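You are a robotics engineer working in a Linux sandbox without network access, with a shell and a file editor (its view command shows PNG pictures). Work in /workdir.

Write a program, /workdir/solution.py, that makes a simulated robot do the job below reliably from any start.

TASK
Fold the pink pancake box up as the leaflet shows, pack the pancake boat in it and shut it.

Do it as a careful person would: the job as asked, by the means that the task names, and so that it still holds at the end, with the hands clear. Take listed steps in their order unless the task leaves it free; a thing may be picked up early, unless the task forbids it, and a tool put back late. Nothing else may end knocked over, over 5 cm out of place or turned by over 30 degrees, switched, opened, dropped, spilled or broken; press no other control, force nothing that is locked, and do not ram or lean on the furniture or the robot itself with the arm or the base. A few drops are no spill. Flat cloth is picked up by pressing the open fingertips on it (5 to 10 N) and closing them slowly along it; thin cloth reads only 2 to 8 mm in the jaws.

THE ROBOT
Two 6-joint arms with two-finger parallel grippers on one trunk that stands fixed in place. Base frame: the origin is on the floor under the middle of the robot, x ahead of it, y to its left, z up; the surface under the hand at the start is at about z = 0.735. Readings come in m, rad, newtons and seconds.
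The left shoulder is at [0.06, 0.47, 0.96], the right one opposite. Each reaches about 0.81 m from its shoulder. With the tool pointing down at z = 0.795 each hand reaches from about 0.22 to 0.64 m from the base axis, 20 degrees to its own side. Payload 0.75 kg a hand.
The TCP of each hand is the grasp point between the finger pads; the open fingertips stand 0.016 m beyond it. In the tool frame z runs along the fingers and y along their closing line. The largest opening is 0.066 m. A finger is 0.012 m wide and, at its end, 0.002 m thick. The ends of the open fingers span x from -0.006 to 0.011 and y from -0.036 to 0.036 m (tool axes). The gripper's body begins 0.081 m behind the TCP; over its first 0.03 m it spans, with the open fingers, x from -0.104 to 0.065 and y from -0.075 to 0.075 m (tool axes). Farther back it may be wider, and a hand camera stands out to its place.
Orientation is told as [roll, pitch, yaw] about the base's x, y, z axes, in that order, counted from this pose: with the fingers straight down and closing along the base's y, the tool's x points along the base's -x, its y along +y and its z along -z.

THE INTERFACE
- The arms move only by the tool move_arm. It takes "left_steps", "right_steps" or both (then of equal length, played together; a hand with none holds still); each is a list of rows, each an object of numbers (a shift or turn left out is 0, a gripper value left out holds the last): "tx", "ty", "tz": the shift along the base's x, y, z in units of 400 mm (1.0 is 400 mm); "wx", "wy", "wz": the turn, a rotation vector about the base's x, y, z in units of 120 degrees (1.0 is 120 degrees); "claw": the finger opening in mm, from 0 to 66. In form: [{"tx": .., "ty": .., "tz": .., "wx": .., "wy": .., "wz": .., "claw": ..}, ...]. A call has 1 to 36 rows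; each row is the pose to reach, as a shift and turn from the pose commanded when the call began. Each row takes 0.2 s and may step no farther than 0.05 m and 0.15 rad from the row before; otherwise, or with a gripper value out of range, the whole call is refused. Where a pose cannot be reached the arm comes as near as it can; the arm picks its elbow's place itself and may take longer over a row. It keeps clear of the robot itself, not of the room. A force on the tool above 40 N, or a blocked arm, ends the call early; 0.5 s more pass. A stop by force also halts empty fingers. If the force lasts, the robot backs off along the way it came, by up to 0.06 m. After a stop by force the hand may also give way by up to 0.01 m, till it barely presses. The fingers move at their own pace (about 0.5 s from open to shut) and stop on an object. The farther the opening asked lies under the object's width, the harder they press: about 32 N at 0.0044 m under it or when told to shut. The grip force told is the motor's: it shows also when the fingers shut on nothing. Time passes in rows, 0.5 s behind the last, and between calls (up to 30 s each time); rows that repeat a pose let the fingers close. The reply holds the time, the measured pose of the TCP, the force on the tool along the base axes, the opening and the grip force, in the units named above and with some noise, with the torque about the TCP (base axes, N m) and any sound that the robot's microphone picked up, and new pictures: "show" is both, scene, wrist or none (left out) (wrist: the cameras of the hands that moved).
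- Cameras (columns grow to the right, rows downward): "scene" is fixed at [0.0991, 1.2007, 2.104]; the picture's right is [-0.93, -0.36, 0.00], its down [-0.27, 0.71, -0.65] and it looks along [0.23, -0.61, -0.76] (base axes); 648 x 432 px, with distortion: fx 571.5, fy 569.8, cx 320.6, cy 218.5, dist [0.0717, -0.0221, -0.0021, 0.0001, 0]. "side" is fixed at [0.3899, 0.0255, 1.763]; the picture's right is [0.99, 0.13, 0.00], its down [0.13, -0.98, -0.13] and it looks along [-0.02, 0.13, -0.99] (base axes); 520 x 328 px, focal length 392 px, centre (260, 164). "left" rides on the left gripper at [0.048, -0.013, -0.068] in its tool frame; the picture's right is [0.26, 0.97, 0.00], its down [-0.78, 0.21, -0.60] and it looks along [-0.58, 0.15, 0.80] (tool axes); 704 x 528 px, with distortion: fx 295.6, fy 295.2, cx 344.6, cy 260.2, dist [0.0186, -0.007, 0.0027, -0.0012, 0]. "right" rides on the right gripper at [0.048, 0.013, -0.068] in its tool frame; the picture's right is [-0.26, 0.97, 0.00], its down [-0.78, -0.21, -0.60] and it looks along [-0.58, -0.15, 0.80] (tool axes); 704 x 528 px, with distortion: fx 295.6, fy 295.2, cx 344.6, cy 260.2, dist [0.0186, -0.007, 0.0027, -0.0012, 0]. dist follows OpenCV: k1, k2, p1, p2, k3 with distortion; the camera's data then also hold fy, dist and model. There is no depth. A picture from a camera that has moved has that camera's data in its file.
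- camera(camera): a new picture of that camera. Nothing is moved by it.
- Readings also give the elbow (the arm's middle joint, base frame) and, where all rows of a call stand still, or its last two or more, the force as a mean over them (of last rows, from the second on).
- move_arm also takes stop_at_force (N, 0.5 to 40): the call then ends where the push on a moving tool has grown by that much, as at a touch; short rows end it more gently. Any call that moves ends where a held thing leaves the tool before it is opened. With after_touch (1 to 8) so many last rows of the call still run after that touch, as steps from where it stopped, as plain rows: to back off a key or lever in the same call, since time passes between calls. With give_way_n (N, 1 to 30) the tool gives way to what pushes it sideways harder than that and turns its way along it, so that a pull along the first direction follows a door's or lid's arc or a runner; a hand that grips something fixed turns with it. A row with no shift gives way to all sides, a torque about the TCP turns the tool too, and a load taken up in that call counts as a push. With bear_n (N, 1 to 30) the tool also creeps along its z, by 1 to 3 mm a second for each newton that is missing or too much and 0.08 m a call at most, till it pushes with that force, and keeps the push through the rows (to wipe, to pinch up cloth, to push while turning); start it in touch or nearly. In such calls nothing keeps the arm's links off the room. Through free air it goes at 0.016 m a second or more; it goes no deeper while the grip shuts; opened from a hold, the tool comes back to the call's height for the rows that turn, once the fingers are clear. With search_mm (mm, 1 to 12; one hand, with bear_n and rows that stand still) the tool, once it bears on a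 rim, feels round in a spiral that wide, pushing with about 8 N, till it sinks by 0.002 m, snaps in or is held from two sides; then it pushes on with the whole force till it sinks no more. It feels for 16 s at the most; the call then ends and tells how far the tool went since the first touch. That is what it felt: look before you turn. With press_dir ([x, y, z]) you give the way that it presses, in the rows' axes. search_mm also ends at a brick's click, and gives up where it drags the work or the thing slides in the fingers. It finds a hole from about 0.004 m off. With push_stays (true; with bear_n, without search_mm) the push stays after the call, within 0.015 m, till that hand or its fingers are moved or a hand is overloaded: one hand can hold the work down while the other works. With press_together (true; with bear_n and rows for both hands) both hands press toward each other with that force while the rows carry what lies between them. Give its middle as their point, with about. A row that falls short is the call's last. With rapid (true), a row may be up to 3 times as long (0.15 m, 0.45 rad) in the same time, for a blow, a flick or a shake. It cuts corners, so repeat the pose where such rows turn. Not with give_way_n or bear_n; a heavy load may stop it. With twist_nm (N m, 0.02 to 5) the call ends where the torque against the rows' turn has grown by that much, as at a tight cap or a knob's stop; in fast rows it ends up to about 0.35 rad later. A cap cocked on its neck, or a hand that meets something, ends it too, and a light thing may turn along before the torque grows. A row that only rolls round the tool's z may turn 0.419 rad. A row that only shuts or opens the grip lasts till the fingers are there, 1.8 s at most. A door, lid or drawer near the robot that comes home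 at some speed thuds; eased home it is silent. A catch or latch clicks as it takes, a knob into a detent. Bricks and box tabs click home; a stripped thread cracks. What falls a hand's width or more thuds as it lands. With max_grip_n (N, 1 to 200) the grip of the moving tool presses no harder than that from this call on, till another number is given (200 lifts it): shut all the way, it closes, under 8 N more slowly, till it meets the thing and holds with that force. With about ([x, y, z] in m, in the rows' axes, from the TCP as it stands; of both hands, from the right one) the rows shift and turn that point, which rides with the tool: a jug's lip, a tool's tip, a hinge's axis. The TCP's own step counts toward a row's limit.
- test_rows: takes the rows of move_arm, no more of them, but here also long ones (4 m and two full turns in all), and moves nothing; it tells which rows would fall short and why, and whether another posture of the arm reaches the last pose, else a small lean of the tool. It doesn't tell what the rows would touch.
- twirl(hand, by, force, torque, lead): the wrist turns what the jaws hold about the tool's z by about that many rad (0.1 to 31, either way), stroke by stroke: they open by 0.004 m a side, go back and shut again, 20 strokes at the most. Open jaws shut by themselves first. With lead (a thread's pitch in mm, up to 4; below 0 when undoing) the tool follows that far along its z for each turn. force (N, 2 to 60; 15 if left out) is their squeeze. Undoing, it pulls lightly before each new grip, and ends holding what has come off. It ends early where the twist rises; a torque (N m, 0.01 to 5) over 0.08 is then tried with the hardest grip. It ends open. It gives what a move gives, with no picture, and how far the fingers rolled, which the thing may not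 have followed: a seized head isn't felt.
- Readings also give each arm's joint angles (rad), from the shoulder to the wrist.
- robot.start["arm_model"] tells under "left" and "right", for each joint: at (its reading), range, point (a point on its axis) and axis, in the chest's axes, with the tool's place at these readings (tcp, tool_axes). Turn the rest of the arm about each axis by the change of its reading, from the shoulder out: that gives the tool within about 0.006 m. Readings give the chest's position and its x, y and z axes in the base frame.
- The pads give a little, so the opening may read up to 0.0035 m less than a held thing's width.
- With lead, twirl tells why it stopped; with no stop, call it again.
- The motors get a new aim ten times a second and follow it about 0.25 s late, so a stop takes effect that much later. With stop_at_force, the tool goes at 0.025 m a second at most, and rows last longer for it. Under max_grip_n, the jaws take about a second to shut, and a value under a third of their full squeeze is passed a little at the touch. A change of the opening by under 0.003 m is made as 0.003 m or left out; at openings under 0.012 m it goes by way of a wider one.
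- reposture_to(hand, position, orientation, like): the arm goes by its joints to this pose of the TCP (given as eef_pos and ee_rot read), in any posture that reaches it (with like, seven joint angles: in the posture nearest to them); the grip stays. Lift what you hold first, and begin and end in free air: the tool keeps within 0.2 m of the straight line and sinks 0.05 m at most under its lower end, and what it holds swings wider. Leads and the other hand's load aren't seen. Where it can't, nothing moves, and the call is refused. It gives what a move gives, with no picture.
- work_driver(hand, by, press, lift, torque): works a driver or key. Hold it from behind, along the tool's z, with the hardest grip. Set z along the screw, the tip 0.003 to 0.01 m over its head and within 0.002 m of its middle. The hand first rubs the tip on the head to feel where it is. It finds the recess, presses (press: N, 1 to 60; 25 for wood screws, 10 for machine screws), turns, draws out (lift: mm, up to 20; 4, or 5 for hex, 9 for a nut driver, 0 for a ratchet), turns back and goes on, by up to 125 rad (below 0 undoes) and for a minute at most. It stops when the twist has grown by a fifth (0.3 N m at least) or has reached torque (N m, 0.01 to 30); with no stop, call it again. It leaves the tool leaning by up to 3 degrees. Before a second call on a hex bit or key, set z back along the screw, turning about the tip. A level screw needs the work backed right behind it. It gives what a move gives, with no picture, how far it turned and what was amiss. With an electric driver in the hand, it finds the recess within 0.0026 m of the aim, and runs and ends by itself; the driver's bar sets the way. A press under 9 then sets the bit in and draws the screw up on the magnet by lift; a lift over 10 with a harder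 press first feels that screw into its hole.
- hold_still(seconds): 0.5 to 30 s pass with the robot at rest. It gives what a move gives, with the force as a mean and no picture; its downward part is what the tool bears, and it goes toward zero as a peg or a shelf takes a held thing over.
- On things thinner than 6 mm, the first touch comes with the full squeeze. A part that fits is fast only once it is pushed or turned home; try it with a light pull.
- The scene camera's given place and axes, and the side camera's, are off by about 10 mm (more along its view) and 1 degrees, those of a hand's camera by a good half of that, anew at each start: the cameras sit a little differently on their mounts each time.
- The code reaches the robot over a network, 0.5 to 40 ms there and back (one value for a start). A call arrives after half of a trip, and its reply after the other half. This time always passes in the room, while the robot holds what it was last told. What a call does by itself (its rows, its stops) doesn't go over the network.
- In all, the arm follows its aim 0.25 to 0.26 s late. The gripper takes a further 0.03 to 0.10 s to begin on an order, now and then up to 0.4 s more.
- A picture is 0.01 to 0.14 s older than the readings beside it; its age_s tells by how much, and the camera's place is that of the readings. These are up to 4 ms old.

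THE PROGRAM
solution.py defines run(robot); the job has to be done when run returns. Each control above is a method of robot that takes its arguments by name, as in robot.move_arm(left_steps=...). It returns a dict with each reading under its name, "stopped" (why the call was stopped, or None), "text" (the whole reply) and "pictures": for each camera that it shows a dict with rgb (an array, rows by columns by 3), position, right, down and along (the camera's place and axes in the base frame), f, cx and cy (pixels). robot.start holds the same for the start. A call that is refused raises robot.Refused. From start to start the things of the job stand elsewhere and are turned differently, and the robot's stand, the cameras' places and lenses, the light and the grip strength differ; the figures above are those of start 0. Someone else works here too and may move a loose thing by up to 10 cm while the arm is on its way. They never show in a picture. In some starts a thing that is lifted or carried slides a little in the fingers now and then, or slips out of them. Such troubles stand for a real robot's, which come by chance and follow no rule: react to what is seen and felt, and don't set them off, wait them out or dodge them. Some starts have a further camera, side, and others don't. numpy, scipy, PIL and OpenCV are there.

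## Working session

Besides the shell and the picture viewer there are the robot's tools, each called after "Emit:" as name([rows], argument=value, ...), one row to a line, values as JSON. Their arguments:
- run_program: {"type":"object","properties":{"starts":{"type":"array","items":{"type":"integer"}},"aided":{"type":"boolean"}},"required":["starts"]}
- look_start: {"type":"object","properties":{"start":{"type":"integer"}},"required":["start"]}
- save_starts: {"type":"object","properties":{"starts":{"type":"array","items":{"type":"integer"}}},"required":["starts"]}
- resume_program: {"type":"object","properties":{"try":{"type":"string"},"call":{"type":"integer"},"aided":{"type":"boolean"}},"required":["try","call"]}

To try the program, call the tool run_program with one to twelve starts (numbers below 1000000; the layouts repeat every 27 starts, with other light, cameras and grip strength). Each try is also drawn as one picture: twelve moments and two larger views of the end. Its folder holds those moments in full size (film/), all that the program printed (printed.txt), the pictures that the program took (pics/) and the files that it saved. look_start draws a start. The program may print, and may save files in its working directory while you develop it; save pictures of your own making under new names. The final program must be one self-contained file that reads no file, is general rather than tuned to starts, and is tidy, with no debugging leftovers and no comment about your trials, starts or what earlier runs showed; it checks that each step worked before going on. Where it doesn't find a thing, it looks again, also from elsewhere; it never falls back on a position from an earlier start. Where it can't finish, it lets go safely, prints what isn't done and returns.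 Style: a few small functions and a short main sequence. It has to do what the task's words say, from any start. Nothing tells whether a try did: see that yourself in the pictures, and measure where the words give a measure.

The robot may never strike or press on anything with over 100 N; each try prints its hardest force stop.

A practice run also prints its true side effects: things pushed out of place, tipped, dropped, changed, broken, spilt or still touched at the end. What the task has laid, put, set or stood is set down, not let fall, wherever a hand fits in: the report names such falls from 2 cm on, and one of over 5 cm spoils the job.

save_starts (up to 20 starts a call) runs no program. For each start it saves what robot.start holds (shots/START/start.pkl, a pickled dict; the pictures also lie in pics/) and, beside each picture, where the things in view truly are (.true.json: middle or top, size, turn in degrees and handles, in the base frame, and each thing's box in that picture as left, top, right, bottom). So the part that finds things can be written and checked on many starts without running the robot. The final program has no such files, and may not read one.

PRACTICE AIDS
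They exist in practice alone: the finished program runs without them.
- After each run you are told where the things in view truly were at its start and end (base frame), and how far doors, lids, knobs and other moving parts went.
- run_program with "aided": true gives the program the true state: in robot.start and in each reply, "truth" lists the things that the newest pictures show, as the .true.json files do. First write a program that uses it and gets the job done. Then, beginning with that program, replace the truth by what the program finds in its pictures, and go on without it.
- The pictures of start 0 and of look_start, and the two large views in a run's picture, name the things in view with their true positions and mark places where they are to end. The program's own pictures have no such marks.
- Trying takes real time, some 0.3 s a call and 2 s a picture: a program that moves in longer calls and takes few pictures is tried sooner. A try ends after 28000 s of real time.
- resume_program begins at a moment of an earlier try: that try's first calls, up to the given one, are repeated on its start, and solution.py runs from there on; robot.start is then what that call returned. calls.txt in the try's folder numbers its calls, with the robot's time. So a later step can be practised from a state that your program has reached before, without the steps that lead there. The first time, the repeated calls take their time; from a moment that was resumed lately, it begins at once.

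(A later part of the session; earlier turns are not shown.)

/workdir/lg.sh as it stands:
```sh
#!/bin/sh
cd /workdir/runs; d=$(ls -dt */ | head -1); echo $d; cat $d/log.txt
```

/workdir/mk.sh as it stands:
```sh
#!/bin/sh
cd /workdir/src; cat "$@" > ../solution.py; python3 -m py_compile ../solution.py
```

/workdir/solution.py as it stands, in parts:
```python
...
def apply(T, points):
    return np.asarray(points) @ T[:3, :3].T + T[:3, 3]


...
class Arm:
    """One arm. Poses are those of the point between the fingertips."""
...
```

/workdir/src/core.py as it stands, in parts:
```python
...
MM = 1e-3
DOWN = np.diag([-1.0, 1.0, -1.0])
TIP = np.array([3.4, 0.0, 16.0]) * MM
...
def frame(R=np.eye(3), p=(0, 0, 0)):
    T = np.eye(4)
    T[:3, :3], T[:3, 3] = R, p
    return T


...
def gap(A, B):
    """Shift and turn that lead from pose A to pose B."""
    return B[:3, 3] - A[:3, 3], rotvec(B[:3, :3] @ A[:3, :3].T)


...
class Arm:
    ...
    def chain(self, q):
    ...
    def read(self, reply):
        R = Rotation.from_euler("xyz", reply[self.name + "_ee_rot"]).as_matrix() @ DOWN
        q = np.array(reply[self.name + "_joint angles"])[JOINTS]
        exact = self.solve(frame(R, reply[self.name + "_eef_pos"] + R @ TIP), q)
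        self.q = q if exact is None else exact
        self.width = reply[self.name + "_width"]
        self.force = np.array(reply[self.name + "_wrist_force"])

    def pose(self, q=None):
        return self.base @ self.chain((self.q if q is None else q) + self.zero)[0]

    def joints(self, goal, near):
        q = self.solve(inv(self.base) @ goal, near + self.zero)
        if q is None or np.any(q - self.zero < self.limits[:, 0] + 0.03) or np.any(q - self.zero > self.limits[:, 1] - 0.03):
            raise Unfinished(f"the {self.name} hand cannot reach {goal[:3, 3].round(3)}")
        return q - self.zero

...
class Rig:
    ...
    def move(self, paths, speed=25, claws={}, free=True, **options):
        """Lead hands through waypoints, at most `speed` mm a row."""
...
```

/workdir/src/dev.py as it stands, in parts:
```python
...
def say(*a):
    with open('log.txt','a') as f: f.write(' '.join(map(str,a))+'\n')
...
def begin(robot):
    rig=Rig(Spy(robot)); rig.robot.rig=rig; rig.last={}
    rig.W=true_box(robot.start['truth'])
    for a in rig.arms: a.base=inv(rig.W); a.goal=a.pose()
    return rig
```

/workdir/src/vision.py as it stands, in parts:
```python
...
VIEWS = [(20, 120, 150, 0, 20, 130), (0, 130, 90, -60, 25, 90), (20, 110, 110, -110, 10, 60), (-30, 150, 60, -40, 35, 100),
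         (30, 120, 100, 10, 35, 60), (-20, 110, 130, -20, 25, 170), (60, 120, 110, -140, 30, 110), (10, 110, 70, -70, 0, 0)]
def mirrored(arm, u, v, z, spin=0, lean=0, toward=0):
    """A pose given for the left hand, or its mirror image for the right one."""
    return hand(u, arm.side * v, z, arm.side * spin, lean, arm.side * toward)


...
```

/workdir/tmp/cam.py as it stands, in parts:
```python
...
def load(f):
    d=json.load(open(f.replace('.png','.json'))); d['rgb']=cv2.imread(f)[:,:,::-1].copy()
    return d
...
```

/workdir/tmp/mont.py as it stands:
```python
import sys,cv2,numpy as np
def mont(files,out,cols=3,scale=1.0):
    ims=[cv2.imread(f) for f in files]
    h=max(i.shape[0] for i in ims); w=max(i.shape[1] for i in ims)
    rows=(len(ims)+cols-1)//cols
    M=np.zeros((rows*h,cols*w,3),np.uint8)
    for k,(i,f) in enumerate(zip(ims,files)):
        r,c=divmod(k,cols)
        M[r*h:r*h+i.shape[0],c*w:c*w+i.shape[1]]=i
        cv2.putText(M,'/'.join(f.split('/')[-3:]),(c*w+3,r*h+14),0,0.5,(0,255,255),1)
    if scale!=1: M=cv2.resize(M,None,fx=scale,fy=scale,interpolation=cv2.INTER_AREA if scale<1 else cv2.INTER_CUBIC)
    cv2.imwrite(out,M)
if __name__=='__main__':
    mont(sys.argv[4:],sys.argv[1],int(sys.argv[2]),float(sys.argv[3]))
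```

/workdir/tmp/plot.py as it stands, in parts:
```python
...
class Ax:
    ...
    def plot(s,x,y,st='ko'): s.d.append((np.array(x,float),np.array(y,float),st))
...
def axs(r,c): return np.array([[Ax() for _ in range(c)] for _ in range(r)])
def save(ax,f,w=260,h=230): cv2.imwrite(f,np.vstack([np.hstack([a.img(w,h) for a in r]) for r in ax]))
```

```bash
cd /workdir; cat src/vision.py; cat tmp/cam.py tmp/plot.py
```

```text
# ---------------------------------------------------------------- pictures

CARD = 3.0
RIM = [[(-116.8, 10.5), (-116.8, 95)], [(-115, 95), (-113, 124), (-99, 149.5), (-65, 149.5)],
       [(-56, 163), (-53, 218.5), (-43, 218.5)], [(-19, 218.5), (19, 218.5)], [(43, 218.5), (53, 218.5), (56, 163)],
       [(65, 149.5), (99, 149.5), (113, 124), (114.5, 104)],
       [(128, 107), (142, 119), (168, 135.5), (207.5, 135.5), (225, 87)],
       [(233, 82.5), (260, 82.5), (272, 79.4), (280.4, 71), (283.5, 59.5), (283.5, 0)],
       [(20, 89), (42, 89)], [(-42, 89), (-20, 89)], [(42, 93.5), (20, 93.5)], [(-20, 93.5), (-42, 93.5)]]


def camera_pose(picture):
    axes = np.transpose([picture["right"], picture["down"], picture["along"]])
    return frame(Rotation.from_matrix(axes).as_matrix(), picture["position"])


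def project(picture, camera, points):
    p = apply(inv(camera), points)
    depth = np.maximum(p[..., 2], 1e-3)
    x, y = np.clip(p[..., 0] / depth, -2, 2), np.clip(p[..., 1] / depth, -2, 2)
    k1, k2, p1, p2, k3 = picture.get("dist", np.zeros(5))
    r = x * x + y * y
    g = 1 + r * (k1 + r * (k2 + r * k3))
    return np.stack([picture["f"] * (x * g + 2 * p1 * x * y + p2 * (r + 2 * x * x)) + picture["cx"],
                     picture.get("fy", picture["f"]) * (y * g + p1 * (r + 2 * y * y) + 2 * p2 * x * y) + picture["cy"]], -1)


def smooth(picture):
    if "smooth" not in picture:
        picture["smooth"] = cv2.GaussianBlur(picture["rgb"].astype(np.float32), (0, 0), 0.8) + 8
    return picture["smooth"]


def is_pink(rgb):
    return (rgb[..., 2] > 0.8 * rgb[..., 1]) & (rgb[..., 0] > 1.1 * rgb[..., 1]) & (rgb[..., 0] > 80)


def blank_edges(step=6):
    """Points on the flat blank's outline, with the way along it and the way out of it."""
    rows = []
    for line in RIM:
        for a, b in zip(np.array(line[:-1]), np.array(line[1:])):
            n, t = max(1, int(np.linalg.norm(b - a) / step)), unit(b - a)
            for k in range(n):
                u, v = a + (b - a) * (k + 0.5) / n
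                rows += [[[u, s * v, CARD], [t[0], s * t[1], 0], [-t[1], s * t[0], 0]] for s in (1, -1)]
    return np.array(rows) * MM


def finger_edges(width):
    """The same for the fingers as the hand camera sees them, about the point between the tips."""
    rows, w = [], width / MM / 2 - 0.2
    for s in (1, -1):
        for k in np.linspace(4, 35, 10):
            rows.append([[4.9 + 0.202 * k, s * (w + 2.3 + 0.433 * k), -k], [0.202, s * 0.433, -1], [1, s, 0]])
            rows.append([[-4.9 - 0.359 * k, s * (w + 0.099 * k), -k], [-0.359, s * 0.099, -1], [-1, -s, 0]])
        rows += [[[x, s * w, 0], [1, 0, 0], [0, -s, 1]] for x in np.linspace(-3, 3, 6)]
    return np.array(rows) * MM


def card_step(inside, outside):
    return (inside[..., 2] - outside[..., 2]) * is_pink(inside) * (outside[..., 0] > 70)


def finger_step(inside, outside):
    return (outside[..., 0] - inside[..., 0]) * (inside.max(-1) < 130)


def match_edges(picture, camera, edges, reach, contrast):
    """Search across each expected edge; gives the edge points that show, their pixels and normals."""
    image, points = smooth(picture), edges[:, 0]
    at = project(picture, camera, points)
    along = project(picture, camera, points + edges[:, 1]) - at
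    normal = unit(np.stack([along[:, 1], -along[:, 0]], 1) + 1e-9)
    normal *= np.sign(np.sum(normal * (project(picture, camera, points + edges[:, 2]) - at), 1))[:, None]
    offsets = np.arange(-reach - 3, reach + 3.1, 0.5)
    line = at[:, None] + normal[:, None] * offsets[:, None]
    colours = np.stack([map_coordinates(image[..., k], [line[..., 1], line[..., 0]], order=1, cval=np.nan) for k in range(3)], -1)
    slope = np.abs(colours[:, 5:-7] - colours[:, 7:-5]).max(-1)
    score = np.nan_to_num(slope * (contrast(colours[:, :-12], colours[:, 12:]) > 15))
    best, rows = np.clip(score.argmax(1), 1, score.shape[1] - 2), np.arange(len(points))
    a, b, c = (slope[rows, best + k] for k in (-1, 0, 1))
    shift = offsets[6:-6][best] + np.clip(0.25 * (a - c) / np.minimum(a - 2 * b + c, -1e-6), -0.5, 0.5)
    seen = (score[rows, best] > 4) & np.isfinite(shift)
    return points[seen], (at + normal * shift[:, None])[seen], normal[seen]


def misfit(picture, camera, match):
    points, pixels, normals = match
    return np.sum((project(picture, camera, points) - pixels) * normals, 1)


def fit_edges(residual, x, spread, reach):
    """Robust least squares; `spread` is how far each unknown may lie from zero."""
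    count = len(residual(x))
    scale = max(0.4, reach / 6)

    def cost(x):
        r = residual(x) / scale
        return np.r_[np.sign(r) * np.sqrt(np.log1p(r * r)) * 0.5, x / spread]
    return least_squares(cost, x, x_scale=spread, max_nfev=12).x if count else x


class Calibration:
    """Finds an arm's joint zeros, camera seat and place beside the flat blank."""
    SPREAD = np.r_[[0.03] * 2, 0.1, [0.03] * 3, [0.002, 0.01, 0.01, 0.03, 0.03, 0.04], [0.008] * 3, [0.005] * 3]

    def __init__(self, arm):
        self.arm, self.base, self.mount = arm, arm.base, arm.mount
        self.x, self.views = np.r_[np.zeros(6), arm.zero, np.zeros(6)], []

    def unpack(self, x):
        return twist(x[:6]) @ self.base, x[6:12], self.mount @ twist(x[12:])

    def residual(self, x):
        base, zero, mount = self.unpack(x)
        parts = []
        for picture, q, card, fingers in self.views:
            parts.append(misfit(picture, base @ self.arm.chain(q + zero)[0] @ mount, card))
            parts.append(misfit(picture, mount, fingers))
        return np.concatenate(parts)

    def add(self, picture):
        arm, edges = self.arm, blank_edges()
        self.views.append(None)
        for reach in (40, 25, 15, 8, 4, 3) if len(self.views) < 3 else (15, 6, 3):
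            self.views[-1] = (picture, arm.q, match_edges(picture, arm.pose() @ arm.mount, edges, reach, card_step),
                              match_edges(picture, arm.mount, finger_edges(arm.width), min(reach, 25), finger_step))
            self.x = fit_edges(self.residual, self.x, self.SPREAD, reach)
            arm.base, arm.zero, arm.mount = self.unpack(self.x)
        arm.goal = arm.pose()
        miss = np.abs(misfit(picture, arm.pose() @ arm.mount, self.views[-1][2]))
        return np.sum(miss < 1), len(miss), np.sum(np.abs(misfit(picture, arm.mount, self.views[-1][3])) < 1)


VIEWS = [(20, 120, 150, 0, 20, 130), (0, 130, 90, -60, 25, 90), (20, 110, 110, -110, 10, 60), (-30, 150, 60, -40, 35, 100),
         (30, 120, 100, 10, 35, 60), (-20, 110, 130, -20, 25, 170), (60, 120, 110, -140, 30, 110), (10, 110, 70, -70, 0, 0)]


def mirrored(arm, u, v, z, spin=0, lean=0, toward=0):
    """A pose given for the left hand, or its mirror image for the right one."""
    return hand(u, arm.side * v, z, arm.side * spin, lean, arm.side * toward)


def calibrate(rig):
    fits = [Calibration(arm) for arm in rig.arms]
    for view in VIEWS:
        rig.move({arm: [mirrored(arm, *view)] for arm in rig.arms})
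        for fit in fits:
            fit.add(rig.look(fit.arm.name))


import json,cv2,numpy as np
from scipy.spatial.transform import Rotation as Rot
def load(f):
    d=json.load(open(f.replace('.png','.json'))); d['rgb']=cv2.imread(f)[:,:,::-1].copy()
    return d
def campose(d):
    R=np.array([d['right'],d['down'],d['along']]).T
    U,_,V=np.linalg.svd(R); T=np.eye(4); T[:3,:3]=U@V; T[:3,3]=d['position']; return T
def proj(d,T,P):
    Q=(np.asarray(P,float)-T[:3,3])@T[:3,:3]
    x,y=Q[...,0]/Q[...,2],Q[...,1]/Q[...,2]
    k1,k2,p1,p2,k3=d.get('dist',[0]*5)
    r2=x*x+y*y; g=1+k1*r2+k2*r2*r2+k3*r2**3
    xd=x*g+2*p1*x*y+p2*(r2+2*x*x); yd=y*g+p1*(r2+2*y*y)+2*p2*x*y
    return np.stack([d['f']*xd+d['cx'],d.get('fy',d['f'])*yd+d['cy']],-1)
def rectify(d,T,z=0.003,res=3,ur=(-130,300),vr=(-235,235)):
    u=np.arange(ur[1],ur[0],-1/res)/1e3; v=np.arange(vr[1],vr[0],-1/res)/1e3
    P=np.stack([*np.meshgrid(u,v,indexing='ij'),np.full((len(u),len(v)),z)],-1)
    m=proj(d,T,P).astype(np.float32)
    im=cv2.remap(d['rgb'],m[...,0],m[...,1],cv2.INTER_CUBIC)
    return im
def grid(im,res,ur,vr,step=20):
    im=im.copy()
    for u in range(int(np.ceil(ur[0]/step))*step,ur[1],step):
        r=int((ur[1]-u)*res); im[r,::4]=(0,0,255); cv2.putText(im,str(u),(0,r),0,.4,(255,255,0))
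    for v in range(int(np.ceil(vr[0]/step))*step,vr[1],step):
        c=min(int((vr[1]-v)*res),im.shape[1]-1); im[::4,c]=(0,0,255); cv2.putText(im,str(v),(c,10),0,.4,(255,255,0))
    return im
import cv2,numpy as np
COL={'r':(0,0,220),'g':(0,150,0),'b':(220,0,0),'k':(0,0,0),'m':(200,0,200),'c':(180,180,0)}
class Ax:
    def __init__(s): s.d=[]
    def plot(s,x,y,st='ko'): s.d.append((np.array(x,float),np.array(y,float),st))
    def img(s,w,h):
        im=np.full((h,w,3),255,np.uint8)
        if not s.d: return im
        X=np.concatenate([d[0] for d in s.d]);Y=np.concatenate([d[1] for d in s.d])
        x0,x1,y0,y1=X.min(),X.max()+1e-9,Y.min(),Y.max()+1e-9
        f=lambda x,y:(int(35+(x-x0)/(x1-x0)*(w-45)),int(h-20-(y-y0)/(y1-y0)*(h-30)))
        for lo,hi,k in((x0,x1,0),(y0,y1,1)):
            st=10**np.floor(np.log10((hi-lo)/2.5)); st*=5 if (hi-lo)/st>14 else 2 if (hi-lo)/st>6 else 1
            for v in np.arange(np.ceil(lo/st),hi/st)*st:
                a,b=(f(v,y0),f(v,y1)) if k==0 else (f(x0,v),f(x1,v))
                cv2.line(im,a,b,(120,)*3 if abs(v)<1e-9 else (220,)*3); cv2.putText(im,'%.3g'%v,(a[0]-10,h-5) if k==0 else (0,a[1]+4),0,.35,(0,0,0))
        for x,y,st in s.d:
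            p=[f(a,b) for a,b in zip(x,y)]
            if '-' in st: cv2.polylines(im,[np.array(p)],False,COL[st[0]],1,cv2.LINE_AA)
            else:
                for q in p: cv2.circle(im,q,2,COL[st[0]],-1 if 'o' in st else 1)
        return im
def axs(r,c): return np.array([[Ax() for _ in range(c)] for _ in range(r)])
def save(ax,f,w=260,h=230): cv2.imwrite(f,np.vstack([np.hstack([a.img(w,h) for a in r]) for r in ax]))
```

View /workdir/start0/pics/000_scene.png

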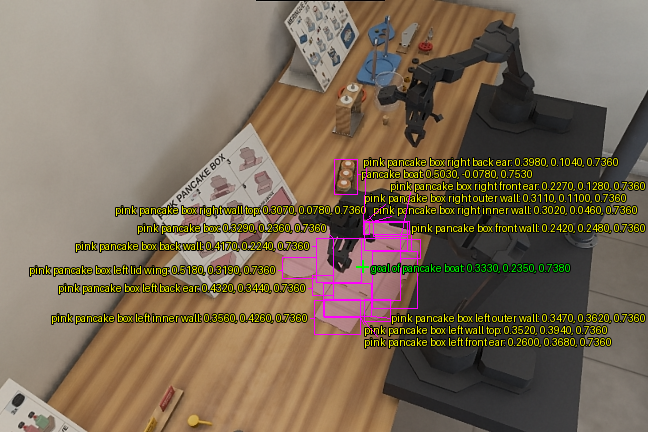

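```bash
cd /workdir; cat runs/009_start10/log.txt; ls runs/009_start10 runs/008_start10 runs/008_start10/pics runs/003_start0 runs/003_start0/pics; cat runs/009_start10/calls.txt | head -30
```

```text
move t4.5 [-3 -2 -3 -3 -7  1] [-1 -1  1 -1 -1 -1] [0.9 1.1 8.2] [ 0.91  0.16  1.94 -0.01  0.68  0.88]
hold t5.2 [-2 -2 -4 -3 -6  1] [-1 -1  1 -1 -1 -1] [0.9 1.2 8.1] [ 0.91  0.16  1.94 -0.01  0.68  0.87]
hold t6.0 [-2 -2 -4 -3 -6  1] [-1 -1  1 -1 -1 -1] [0.9 1.2 8.1] [ 0.91  0.16  1.94 -0.01  0.68  0.87]
move t9.1 [  7  17  -4 -16 -19  10] [-1  1  1  1  1 -1] [-2.3  0.9  6. ] [ 0.77  0.27  2.07  0.63  0.6  -0.79]
hold t9.8 [  7  17  -4 -16 -18  10] [-1  1  1  1  1 -1] [-2.4  0.9  5.9] [ 0.77  0.27  2.07  0.63  0.6  -0.79]
hold t10.5 [  7  17  -5 -17 -18  11] [-1  1  1  1  1 -1] [-2.5  1.   5.8] [ 0.77  0.27  2.07  0.63  0.6  -0.79]
move t13.7 [ 14   2   7 -20 -41  11] [ 1  1 -1 -1  1 -1] [0.4 3.3 5.5] [ 0.84  0.42  1.65  0.2   1.05 -1.21]
hold t14.4 [ 12   2   7 -17 -41  11] [ 1  1 -1 -1  1 -1] [0.2 2.9 5.4] [ 0.85  0.42  1.65  0.2   1.05 -1.21]
hold t15.1 [ 12   2   8 -17 -41  11] [ 1  1 -1 -1  1 -1] [0.2 2.8 5.4] [ 0.85  0.42  1.65  0.2   1.05 -1.21]
move t18.6 [ 14   5  -3  37 -22 -34] [ 1 -1  1  1 -1 -1] [ 1.3 -0.2 10.1] [ 0.76  0.23  2.37  1.51  0.38 -1.38]
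hold t19.4 [ 14   5  -4  34 -22 -32] [ 1 -1  1  1 -1 -1] [ 1.3 -0.1 10.1] [ 0.76  0.23  2.37  1.52  0.38 -1.38]
hold t20.1 [ 14   6  -5  33 -22 -31] [ 1 -1  1  1 -1 -1] [ 1.2  0.  10.1] [ 0.76  0.23  2.37  1.52  0.38 -1.38]
move t23.8 [ -1  23 -28  -6   9   2] [-1  1 -1 -1  1  1] [-0.9  3.1  4.6] [0.61 0.46 1.79 0.74 1.   0.3 ]
hold t24.5 [ -1  23 -28  -6   9   2] [-1  1 -1 -1  1  1] [-0.8  3.1  4.6] [0.61 0.46 1.79 0.74 1.   0.3 ]
hold t25.3 [ -1  22 -26  -5   7   3] [-1  1 -1 -1  1  1] [-0.7  3.   4.7] [0.61 0.46 1.79 0.74 1.   0.3 ]
move t29.0 [  5   1  -8 -11  11  12] [ 1 -1  1 -1  1  1] [0.6 0.3 7.8] [ 1.17  0.2   1.98 -0.53  0.75  1.14]
hold t29.7 [  5   1  -9 -11  11  12] [ 1 -1  1 -1  1  1] [0.5 0.5 7.8] [ 1.17  0.2   1.98 -0.53  0.75  1.14]
hold t30.4 [ 4  1 -9 -9  9 10] [ 1 -1  1 -1  1  1] [0.2 0.7 7.8] [ 1.17  0.2   1.98 -0.53  0.75  1.15]
move t36.6 [ -1  10   7  41 -44 -47] [-1  1 -1  1  1 -1] [-2.2 -0.6  6. ] [ 0.74  0.28  1.98  0.56  0.5  -2.17]
hold t37.3 [ -1  10   8  40 -45 -45] [-1  1 -1  1  1 -1] [-2.1 -0.7  6.1] [ 0.74  0.28  1.98  0.56  0.5  -2.17]
hold t38.0 [ -1  10   8  41 -46 -45] [-1  1 -1  1  1 -1] [-2.  -0.7  6.2] [ 0.74  0.28  1.98  0.56  0.5  -2.17]
move t42.4 [ 11  14 -16 -21  -5  22] [ 1  1 -1  1  1  1] [-2.9 -0.3  4.7] [ 0.94  0.5   1.67  0.03  0.97 -0.32]
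hold t43.1 [ 10  13 -15 -20  -8  19] [ 1  1 -1  1  1  1] [-3.  -0.2  4.6] [ 0.94  0.5   1.67  0.03  0.98 -0.32]
hold t43.8 [ 10  13 -14 -20  -8  19] [ 1  1 -1  1  1  1] [-3.  -0.3  4.6] [ 0.94  0.5   1.67  0.03  0.98 -0.32]
runs/003_start0:
calls.txt
film
film.png
pics
printed.txt
solution.py

runs/003_start0/pics:
000_left.json
000_left.png
000_right.json
000_right.png
000_scene.json
000_scene.png
000_side.json
000_side.png
002_left.json
002_left.png
002_scene.json
002_scene.png
003_left.json
003_left.png
004_left.json
004_left.png
005_left.json
005_left.png
006_left.json
006_left.png
007_left.json
007_left.png
009_right.json
009_right.png
009_scene.json
009_scene.png
010_right.json
010_right.png
010_scene.json
010_scene.png
012_side.json
012_side.png

runs/008_start10:
cal.pkl
calls.txt
film
film.png
log.txt
pics
printed.txt
solution.py

runs/008_start10/pics:
000_left.json
000_left.png
000_right.json
000_right.png
000_scene.json
000_scene.png
000_side.json
000_side.png
002_left.json
002_left.png
003_right.json
003_right.png
006_left.json
006_left.png
007_right.json
007_right.png
009_left.json
009_left.png
010_right.json
010_right.png
013_left.json
013_left.png
014_right.json
014_right.png
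016_left.json
016_left.png
017_right.json
017_right.png
020_left.json
020_left.png
021_right.json
021_right.png
024_left.json
024_left.png
025_right.json
025_right.png
028_left.json
028_left.png
029_right.json
029_right.png
038_right.json
038_right.png
042_right.json
042_right.png
048_right.json
048_right.png
049_left.json
049_left.png

runs/009_start10:
calls.txt
film
film.png
log.txt
pics
printed.txt
solution.py
1 2.4 s move_arm
2 4.5 s move_arm
3 5.2 s move_arm
4 6.0 s move_arm
5 9.1 s move_arm
6 9.8 s move_arm
7 10.5 s move_arm
8 13.7 s move_arm
9 14.4 s move_arm
10 15.1 s move_arm
11 18.6 s move_arm
12 19.4 s move_arm
13 20.1 s move_arm
14 23.8 s move_arm
15 24.5 s move_arm
16 25.3 s move_arm
17 29.0 s move_arm
18 29.7 s move_arm
19 30.4 s move_arm
20 36.6 s move_arm
21 37.3 s move_arm
22 38.0 s move_arm
23 42.4 s move_arm
24 43.1 s move_arm
25 43.8 s move_arm
```

```bash
cd /workdir; python3 tmp/mont.py tmp/a.png 2 1.0 runs/003_start0/pics/00{4,5,6,7}_left.png
```

```text
(no output)
```

View /workdir/tmp/a.png

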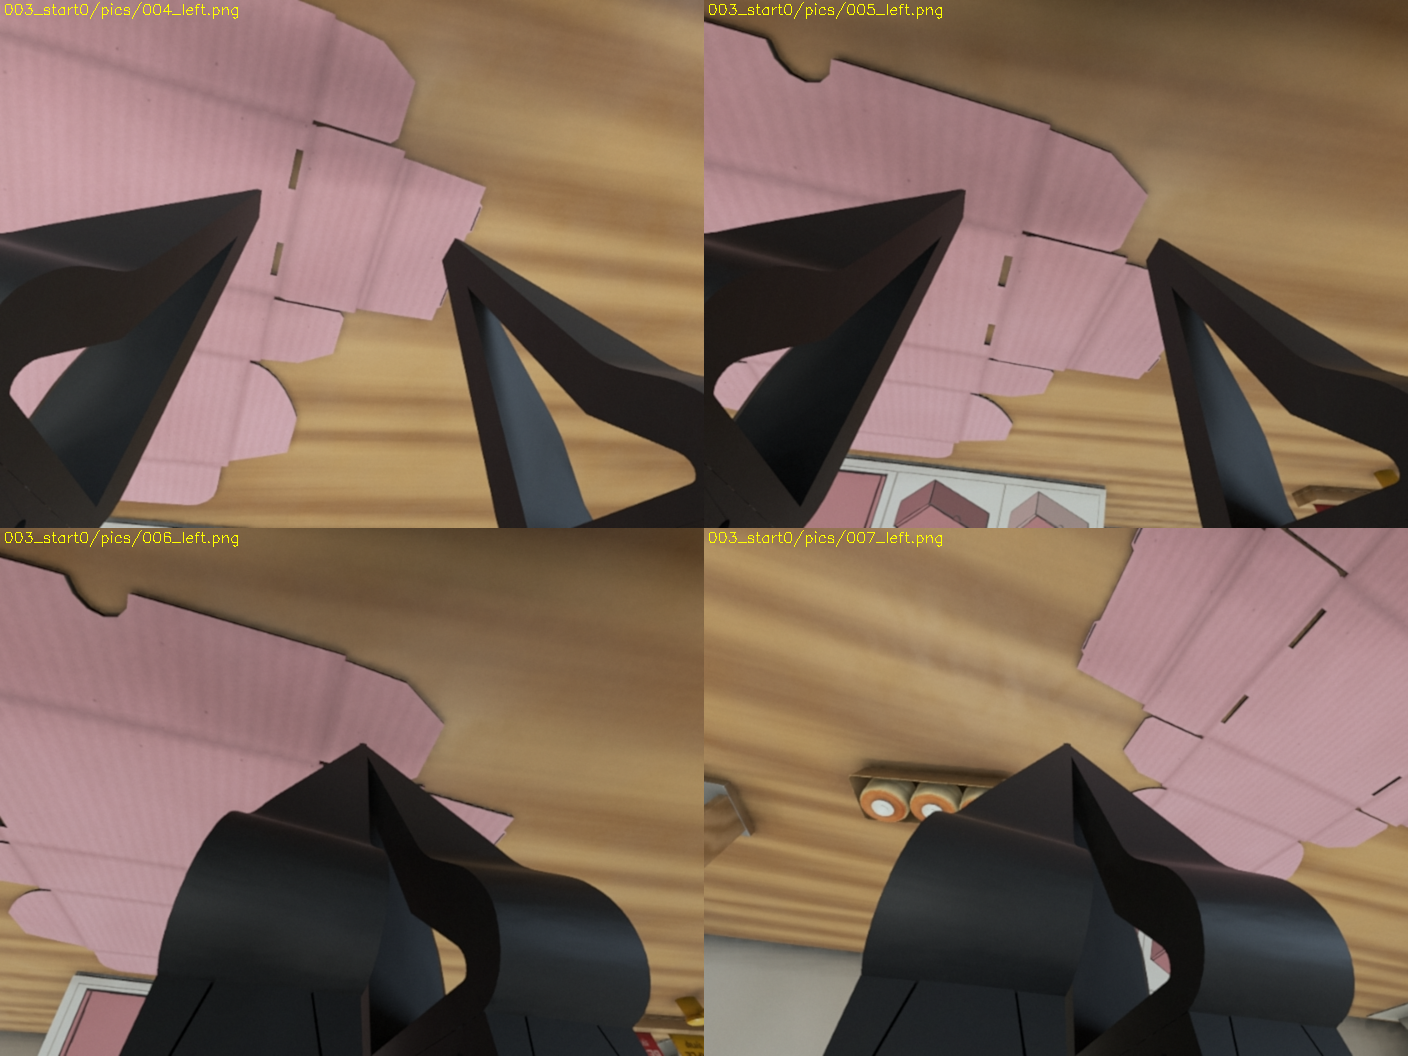

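```bash
cd /workdir; python3 tmp/mont.py tmp/a.png 2 1.0 runs/003_start0/pics/00{2,3}_left.png runs/003_start0/pics/0{09,10}_right.png; ls pics shots/10 shots/10/pics
```

```text
pics:

shots/10:
pics
start.pkl

shots/10/pics:
000_left.json
000_left.png
000_left.true.json
000_right.json
000_right.png
000_right.true.json
000_scene.json
000_scene.png
000_scene.true.json
000_side.json
000_side.png
000_side.true.json
```

View /workdir/tmp/a.png

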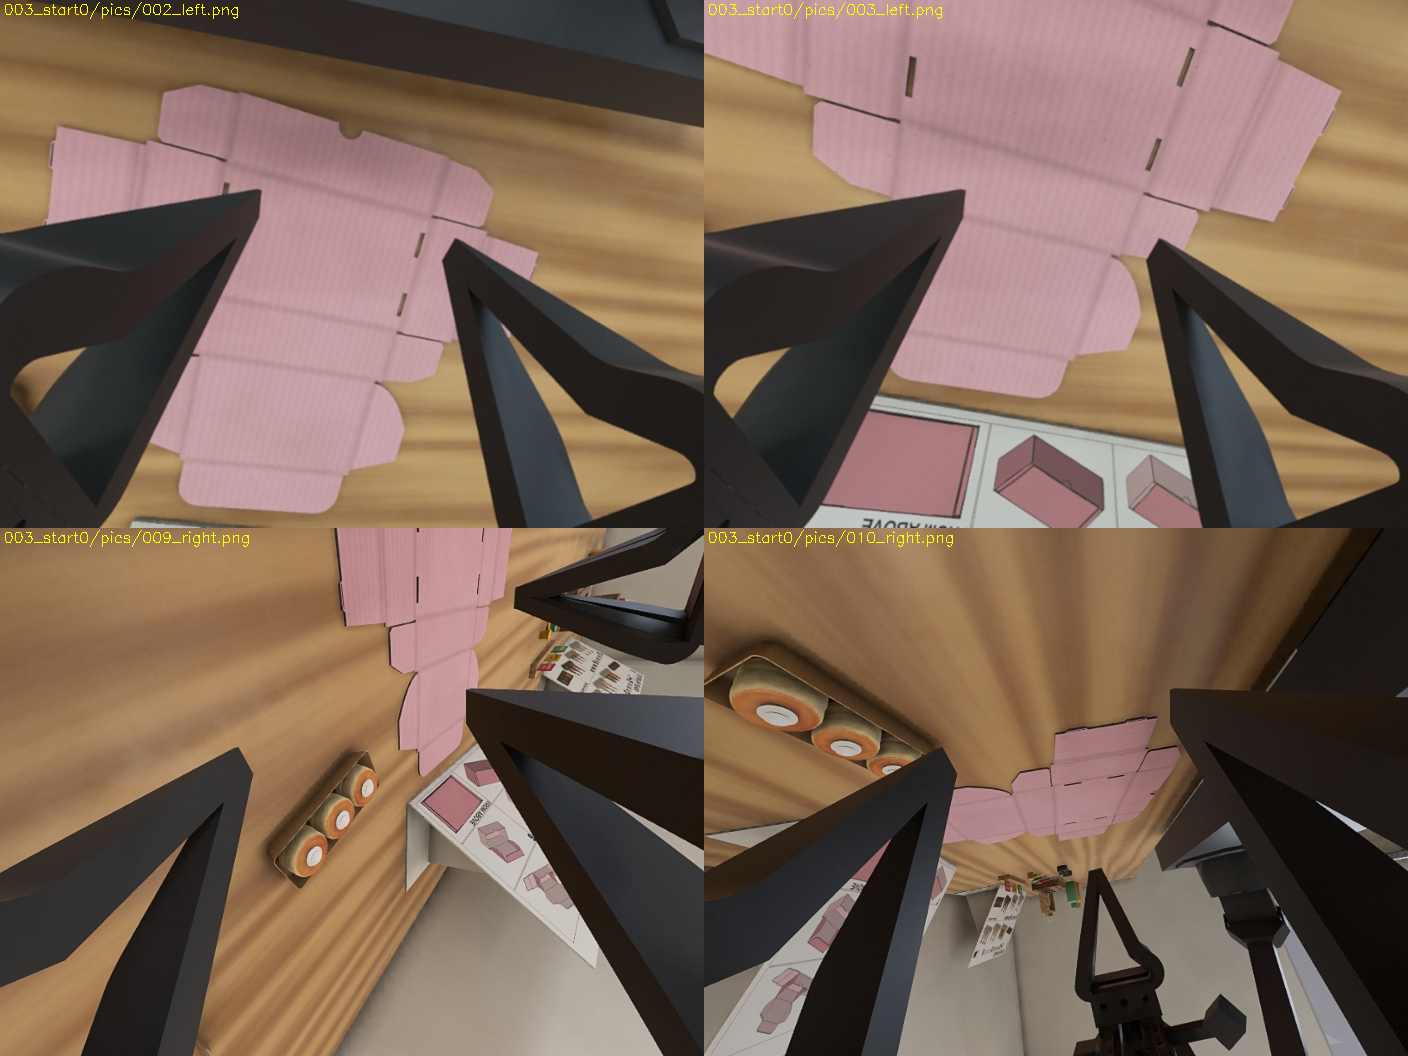

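```bash
cd /workdir; cat > src/exp.py <<'EOF'
def sync(rig,arm,q):
    T=arm.chain(q)[0]@frame(p=-TIP)
    like=np.insert(q,2,0.0)
    rig.reply=rig.robot.reposture_to(hand=arm.name,position=T[:3,3].tolist(),orientation=Rotation.from_matrix(T[:3,:3]@DOWN).as_euler('xyz').tolist(),like=like.tolist())
    arm.read(rig.reply); arm.aim=q.copy(); arm.goal=arm.pose()
def run(robot):
    rig=begin(robot); L,R=rig.arms
    log=[]
    def pr(tag,a):
        log.append((a.name,a.aim.copy(),a.q.copy(),a.way.copy()))
        say(tag,'t%.1f'%rig.reply['t'],((a.aim-a.q)/MM).round().astype(int),a.way.astype(int),(gap(a.goal,a.pose())[0]/MM).round(1),a.q.round(2))
    say(robot.start['left_ee_rot'],robot.start['right_ee_rot'])
    for a in rig.arms:
        sync(rig,a,a.joints(mirrored(a,0,200,200),a.q)); pr('sync',a); say(rig.reply['text'][:300])
    rng=np.random.default_rng(0)
    for k in range(40):
        view=VIEWS[k] if k<8 else (rng.uniform(-60,150),rng.uniform(90,220),rng.uniform(40,150),rng.uniform(-150,60),rng.uniform(0,40),rng.uniform(0,180))
        try: rig.move({a:[mirrored(a,*view)] for a in rig.arms},free=False,speed=25)
        except Unfinished: continue
        pr('L',L); pr('R',R)
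    pickle.dump(log,open('lag.pkl','wb'))
EOF
./mk.sh core.py vision.py dev.py exp.py
```

```text
(no output)
```

Emit:
run_program(starts=[10], aided=true)

```text
start 10: the program ran to its end; ended at 144 s after 41 calls; force stops 0; side effects: none; picture: runs/010_start10/film.png
truly, at the start (base frame, m): pink pancake box middle [0.305, 0.002, 0.736], turned -92.0 degrees; pancake boat middle [0.484, -0.24, 0.753], turned 55.0 degrees; pink pancake box inside top [0.309, 0.001, 0.738], turned -92.0 degrees; pink pancake box left outer wall middle [0.309, 0.129, 0.736], turned to -0.0 degrees (shut 90.0, open 0.0); pink pancake box left back ear middle [0.395, 0.12, 0.736], turned to 0.0 degrees (shut 90.0, open 0.0); pink pancake box left wall top middle [0.31, 0.161, 0.736], turned to 0.0 degrees (shut 90.0, open 0.0); pink pancake box left inner wall middle [0.311, 0.193, 0.736], turned to 0.0 degrees (shut 90.0, open 0.0); pink pancake box right inner wall middle [0.3, -0.19, 0.736], turned to 0.0 degrees (shut 90.0, open 0.0); pink pancake box back wall middle [0.393, -0.001, 0.736], turned to -0.0 degrees (shut 90.0, open 0.0); pink pancake box left front ear middle [0.222, 0.125, 0.736], turned to -0.0 degrees (shut 90.0, open 0.0); pink pancake box right wall top middle [0.301, -0.158, 0.736], turned to 0.0 degrees (shut 90.0, open 0.0); pink pancake box left lid wing middle [0.484, 0.105, 0.736], turned to 0.0 degrees (shut 90.0, open 0.0); pink pancake box right outer wall middle [0.302, -0.126, 0.736], turned to -0.0 degrees (shut 90.0, open 0.0); pink pancake box front wall middle [0.218, 0.004, 0.736], turned to 0.0 degrees (shut 90.0, open 0.0); pink pancake box right back ear middle [0.389, -0.122, 0.736], turned to 0.0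 degrees (shut 90.0, open 0.0); pink pancake box lid middle [0.48, -0.003, 0.736], turned to -0.0 degrees (shut 90.0, open 0.0)
truly, at the end (base frame, m): pink pancake box middle [0.305, 0.002, 0.736], turned -92.0 degrees; pancake boat middle [0.484, -0.24, 0.753], turned 55.0 degrees; pink pancake box inside top [0.309, 0.001, 0.738], turned -92.0 degrees; pink pancake box right inner wall middle [0.3, -0.19, 0.736], turned to 0.0 degrees (shut 90.0, open 0.0); pink pancake box left inner wall middle [0.311, 0.193, 0.736], turned to 0.0 degrees (shut 90.0, open 0.0); pink pancake box right wall top middle [0.301, -0.158, 0.736], turned to 0.0 degrees (shut 90.0, open 0.0); pink pancake box left wall top middle [0.31, 0.161, 0.736], turned to 0.0 degrees (shut 90.0, open 0.0); pink pancake box right outer wall middle [0.302, -0.126, 0.736], turned to -0.0 degrees (shut 90.0, open 0.0); pink pancake box left outer wall middle [0.309, 0.129, 0.736], turned to -0.0 degrees (shut 90.0, open 0.0); pink pancake box right back ear middle [0.389, -0.122, 0.736], turned to 0.0 degrees (shut 90.0, open 0.0); pink pancake box left back ear middle [0.395, 0.12, 0.736], turned to 0.0 degrees (shut 90.0, open 0.0); pink pancake box right front ear middle [0.215, -0.117, 0.736], turned to -0.0 degrees (shut 90.0, open 0.0); pink pancake box left front ear middle [0.222, 0.125, 0.736], turned to -0.0 degrees (shut 90.0, open 0.0); pink pancake box left lid wing middle [0.484, 0.105, 0.736], turned to 0.0 degrees (shut 90.0, open 0.0); pink pancake box right lid wing middle [0.478, -0.112, 0.736], turned to 0.0 degrees (shut 90.0, open 0.0); pink pancake box back wall middle [0.393, -0.001, 0.736], turned to -0.0 degrees (shut 90.0, open 0.0)
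truly, parts that move: pink pancake box left outer wall turns from 90 (shut) to 0 (open) degrees: -0 at the start, -0 to -0 on the way, -0 at the end; pink pancake box left back ear turns from 90 (shut) to 0 (open) degrees: 0 at the start, 0 to 0 on the way, 0 at the end; pink pancake box left wall top turns from 90 (shut) to 0 (open) degrees: 0 at the start, 0 to 0 on the way, 0 at the end; pink pancake box left inner wall turns from 90 (shut) to 0 (open) degrees: 0 at the start, 0 to 0 on the way, 0 at the end; pink pancake box right inner wall turns from 90 (shut) to 0 (open) degrees: 0 at the start, 0 to 0 on the way, 0 at the end; pink pancake box back wall turns from 90 (shut) to 0 (open) degrees: -0 at the start, -0 to -0 on the way, -0 at the end; pink pancake box left front ear turns from 90 (shut) to 0 (open) degrees: -0 at the start, -0 to -0 on the way, -0 at the end; pink pancake box right wall top turns from 90 (shut) to 0 (open) degrees: 0 at the start, 0 to 0 on the way, 0 at the end
```

```bash
cd /workdir; ./lg.sh | grep -v '^R' | head -60
```

```text
010_start10/
[0.012, 0.009, -0.004] [-0.011, 0.011, 0.002]
sync t1.6 [ -4 -26   0   2  -3  -4] [0 0 0 0 0 0] [0. 0. 0.] [ 0.82  0.12  1.82 -0.    1.23  0.78]
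t: 1.6
left_eef_pos: [0.3131, 0.2017, 0.9415]
left_ee_rot: [0.021, 0.019, -0.03]
left_wrist_force: [4.8, -5.8, -0.5]
left_wrist_torque: [0.06, 0.17, -0.01]
left_width: 0.066
left_gripper_force: 0.1
left_joint angles: [0.815, 0.12, 0.0, 1.824, 0.0, 1.227, 0.784]
left_elbow: [0.1249, 0.4008, 1.2508]
r
sync t2.7 [  0  -6   5   0 -10   1] [0 0 0 0 0 0] [0. 0. 0.] [0.84 0.08 1.84 0.   1.23 0.87]
t: 2.7
left_eef_pos: [0.313, 0.202, 0.9414]
left_ee_rot: [0.021, 0.019, -0.03]
left_wrist_force: [4.6, -4.7, 0.3]
left_wrist_torque: [0.12, 0.2, -0.01]
left_width: 0.066
left_gripper_force: 0.1
left_joint angles: [0.815, 0.12, 0.0, 1.826, 0.0, 1.225, 0.784]
left_elbow: [0.1249, 0.4008, 1.2508]
right
L t4.5 [ 4 -4 -3 -3 -4  2] [ 1  1  1 -1 -1  1] [ 0.4  2.5 -3.7] [ 0.91  0.18  1.94 -0.01  0.68  0.88]
L t7.6 [-5 -4 -6  2  8 -1] [-1  1  1  1  1 -1] [-2.8  0.8 -3.8] [ 0.78  0.29  2.07  0.61  0.57 -0.78]
L t10.6 [  6  -4 -17  -6   8  -2] [ 1  1 -1 -1  1 -1] [ 0.7  3.1 -4.1] [ 0.85  0.43  1.68  0.19  1.   -1.2 ]
L t14.4 [  0 -24   1  -9   2   9] [ 1 -1  1  1 -1 -1] [ 1.1 -0.6  0.1] [ 0.77  0.26  2.36  1.56  0.35 -1.42]
L t17.6 [ -4  -3 -19   3   8   2] [-1  1 -1 -1  1  1] [-2.1  3.4 -5.1] [0.61 0.48 1.78 0.73 1.   0.3 ]
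L t20.7 [  2 -23  -1  -3   3  -1] [ 1 -1  1 -1  1  1] [0.7 0.9 0.2] [ 1.18  0.23  1.97 -0.54  0.76  1.16]
L t25.9 [ -4  -3 -18  -2   6  -3] [-1  1 -1  1  1 -1] [-2.2  0.1 -3.1] [ 0.74  0.3   2.    0.6   0.45 -2.22]
L t29.6 [ 11  -5 -17   1   4   3] [ 1  1 -1  1  1  1] [-0.4  3.2 -4. ] [ 0.94  0.52  1.67  0.01  0.96 -0.3 ]
L t33.6 [ -8 -28  -4  14  -6 -20] [-1 -1  1 -1 -1  1] [-1.5  0.1 -1.8] [ 0.99  0.49  2.   -1.1   0.4  -0.63]
L t36.5 [ -4  -7 -13   6   4   0] [-1  1 -1  1  1 -1] [-1.7 -0.6 -4.4] [ 0.63  0.48  1.69  0.73  0.69 -1.88]
L t38.7 [  5 -27   4  -4  -7   6] [ 1 -1  1  1 -1 -1] [ 1.  -0.7 -0.2] [ 0.85  0.34  2.23  0.84  0.18 -2.14]
L t46.0 [ -3 -26 -14  -1   1   4] [-1 -1 -1 -1  1  1] [-0.6  1.6 -1.7] [0.71 0.2  1.97 0.35 0.57 1.39]
L t49.0 [ -2  -5 -15  -2   7  -7] [-1  1 -1 -1  1 -1] [-0.5  3.1 -4.7] [0.61 0.64 1.58 0.43 0.99 0.35]
L t52.7 [ -3 -30   3   4   0  -9] [-1 -1  1  1  1 -1] [-1.2 -1.1 -1.1] [ 0.52  0.28  1.85  0.46  1.1  -1.03]
L t57.7 [  4  -2 -19  -3  10  11] [ 1  1 -1 -1  1  1] [-0.2  2.8 -3.7] [0.78 0.45 1.74 0.08 0.81 1.33]
L t63.4 [  3  -7 -10   0   3  -4] [ 1  1 -1 -1  1 -1] [ 0.7  2.2 -2.9] [ 0.65  0.41  1.79  0.42  1.42 -1.29]
L t68.6 [  3  -6 -12  -1   2   3] [ 1  1 -1 -1  1  1] [ 0.5  2.4 -3.4] [0.87 0.54 1.57 0.14 1.13 1.07]
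L t71.4 [ -2 -28   0  -2  -8  -3] [-1 -1  1  1 -1 -1] [-2.   0.3 -1.8] [0.89 0.46 1.86 0.07 0.62 0.32]
L t76.0 [  3 -18   2 -14  -2  16] [ 1 -1  1 -1 -1 -1] [ 0.8 -1.7  2.4] [ 1.02  0.11  2.38 -0.78  0.43 -0.57]
L t79.3 [ -5  -2 -13  -2   0  10] [-1  1 -1  1  1  1] [-2.6  0.8 -2.5] [ 0.92  0.19  2.2  -0.63  0.57  0.33]
L t81.5 [ -4  -4 -15   8  -1  -8] [-1  1 -1  1  1 -1] [-2.7  1.  -4.1] [ 0.69  0.41  1.7   0.01  0.68 -0.13]
L t85.8 [  2 -27  -1  -2   3  10] [ 1 -1  1  1  1  1] [-2.9 -0.9 -1.7] [0.78 0.25 1.92 0.03 0.9  1.54]
L t88.2 [ -3   0  -2 -12   7   7] [-1  1  1 -1  1  1] [-1.6  0.7 -2. ] [ 0.74  0.47  2.13 -1.71  0.35  2.86]
L t91.2 [  0 -21 -13   4   3  -3] [-1 -1 -1  1  1 -1] [-0.  -0.5  1.6] [0.63 0.14 2.04 0.38 1.07 0.79]
L t94.8 [ -2  -2  -3 -12  -3   3] [-1  1  1 -1 -1 -1] [-1.1  1.4 -2.7] [ 0.69  0.39  1.94 -0.25  0.55  0.21]
L t99.7 [  4  -2 -16  -1   7  -4] [ 1  1 -1 -1  1 -1] [ 0.4  2.9 -2.5] [ 0.75  0.4   1.82  0.34  1.32 -1.95]
L t102.1 [ -4  -4 -20   9   9   2] [-1  1 -1  1  1  1] [-2.  -0.4 -4.5] [ 0.57  0.81  0.99  0.4   1.78 -1.84]
L t106.8 [  4 -28  -1  -1  -2   2] [ 1 -1  1 -1 -1  1] [ 1.3  2.2 -2.7] [0.79 0.32 1.72 0.19 1.13 0.12]
L t110.0 [ -6  -3 -16   5  -1  -8] [-1  1 -1  1 -1 -1] [-1.9 -1.  -2.9] [ 0.64  0.6   1.65  0.48  0.66 -1.29]
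L t111.9 [ -2 -27  -1  10  -5  -4] [-1 -1  1  1 -1 -1] [-0.9  0.7 -1.9] [ 0.56  0.42  1.99  0.91  0.42 -1.35]
L t115.2 [ -3  -3 -23   5  11   3] [-1  1 -1  1  1  1] [-2.  -0.2 -4.4] [0.52 1.   0.78 0.48 1.72 0.04]
L t118.4 [  3 -26   3   6  -8  -5] [ 1 -1  1 -1 -1  1] [ 1.2  0.9 -0.4] [ 0.78  0.3   2.21 -0.2   0.35  1.32]
L t120.7 [  1  -2 -13   5   3  -3] [ 1  1 -1  1  1 -1] [-2.   0.2 -1.5] [ 1.05  0.32  2.13 -0.02  0.51  0.81]
L t126.1 [ -2  -3 -24  -3   7   1] [-1  1 -1 -1  1 -1] [-1.2  4.1 -6.2] [ 0.67  0.61  1.29  0.26  1.16 -1.86]
L t129.0 [  6 -25   3  -7  -2  13] [ 1 -1  1 -1 -1  1] [2.1 0.5 0.4] [ 0.74  0.16  2.03 -0.08  0.77 -0.73]
L t135.4 [ -3  -7 -12   5  -3   1] [-1  1 -1  1  1  1] [-3.   0.  -3.6] [0.6  0.7  1.33 0.22 1.23 1.52]
```

```bash
cd /workdir; cat > tmp/l5.py <<'EOF'
import pickle,numpy as np,sys
sys.path.insert(0,'/workdir'); sys.path.insert(0,'/workdir/tmp')
from solution import *
import plot
log=pickle.load(open('runs/010_start10/lag.pkl','rb'))
st=pickle.load(open('shots/10/start.pkl','rb'))
ax=plot.axs(4,6)
for ia,name in enumerate(('left','right')):
    arm=Arm(name,st)
    D=[l for l in log if l[0]==name]
    aim,q,way=(np.array([d[k] for d in D]) for k in(1,2,3))
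    e=(aim-q)[1:]/MM; dq=np.diff(q,axis=0); q=q[1:]; way=way[1:]
    G=[]
    for qq in q:
        T,J=arm.chain(qq); c=apply(T,[0,0,-0.13]); 
        G.append(J[2]+np.cross(J[3:].T,c-T[:3,3])[:,2])
    G=np.array(G)
    for j in range(6):
        A=np.c_[np.ones(len(q)),way[:,j],G[:,j]]
        ok=np.abs(dq[:,j])>0.03
        c=np.linalg.lstsq(A[ok],e[ok,j],rcond=None)[0]
        c2=np.linalg.lstsq(A[ok,:2],e[ok,j],rcond=None)[0]
        print(name,j,c.round(1),(e[ok,j]-A[ok]@c).std().round(1),c2.round(1),(e[ok,j]-A[ok,:2]@c2).std().round(1))
        for s,col in((1,'ro'),(-1,'bo')):
            m=ok&(way[:,j]==s)
            ax[2*ia,j].plot(G[m,j] if j else q[m,j],e[m,j],col); ax[2*ia+1,j].plot(q[m,j],e[m,j],col)
plot.save(ax,'tmp/a.png')
EOF
python3 tmp/l5.py
```

```text
left 0 [0.1 3.5 0. ] 2.1 [0.1 3.5] 2.1
left 1 [-5.1 11.7 23.7] 2.2 [-14.8  10.9] 2.4
left 2 [ 1.4  7.5 38.5] 3.3 [-7.9  7.8] 3.4
left 3 [ -0.8   2.1 103.8] 5.4 [0.3 2.4] 5.7
left 4 [ 0.3  3.8 57. ] 3.3 [0.2 4.2] 3.4
left 5 [   0.8    2.3 -629.2] 6.4 [0.6 2.2] 6.4
right 0 [0.2 2.9 0. ] 1.6 [0.2 2.9] 1.6
right 1 [-8.4 10.6 16.2] 2.0 [-14.8  10. ] 2.2
right 2 [-1.9  7.9 25.6] 2.4 [-8.   8.1] 2.5
right 3 [ -0.6   3.7 136. ] 4.6 [0.6 4.2] 5.1
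right 4 [ 0.8  3.  70.7] 2.6 [0.7 3.5] 2.9
right 5 [   0.1    3.5 -473.2] 5.8 [0.  3.5] 5.8
```

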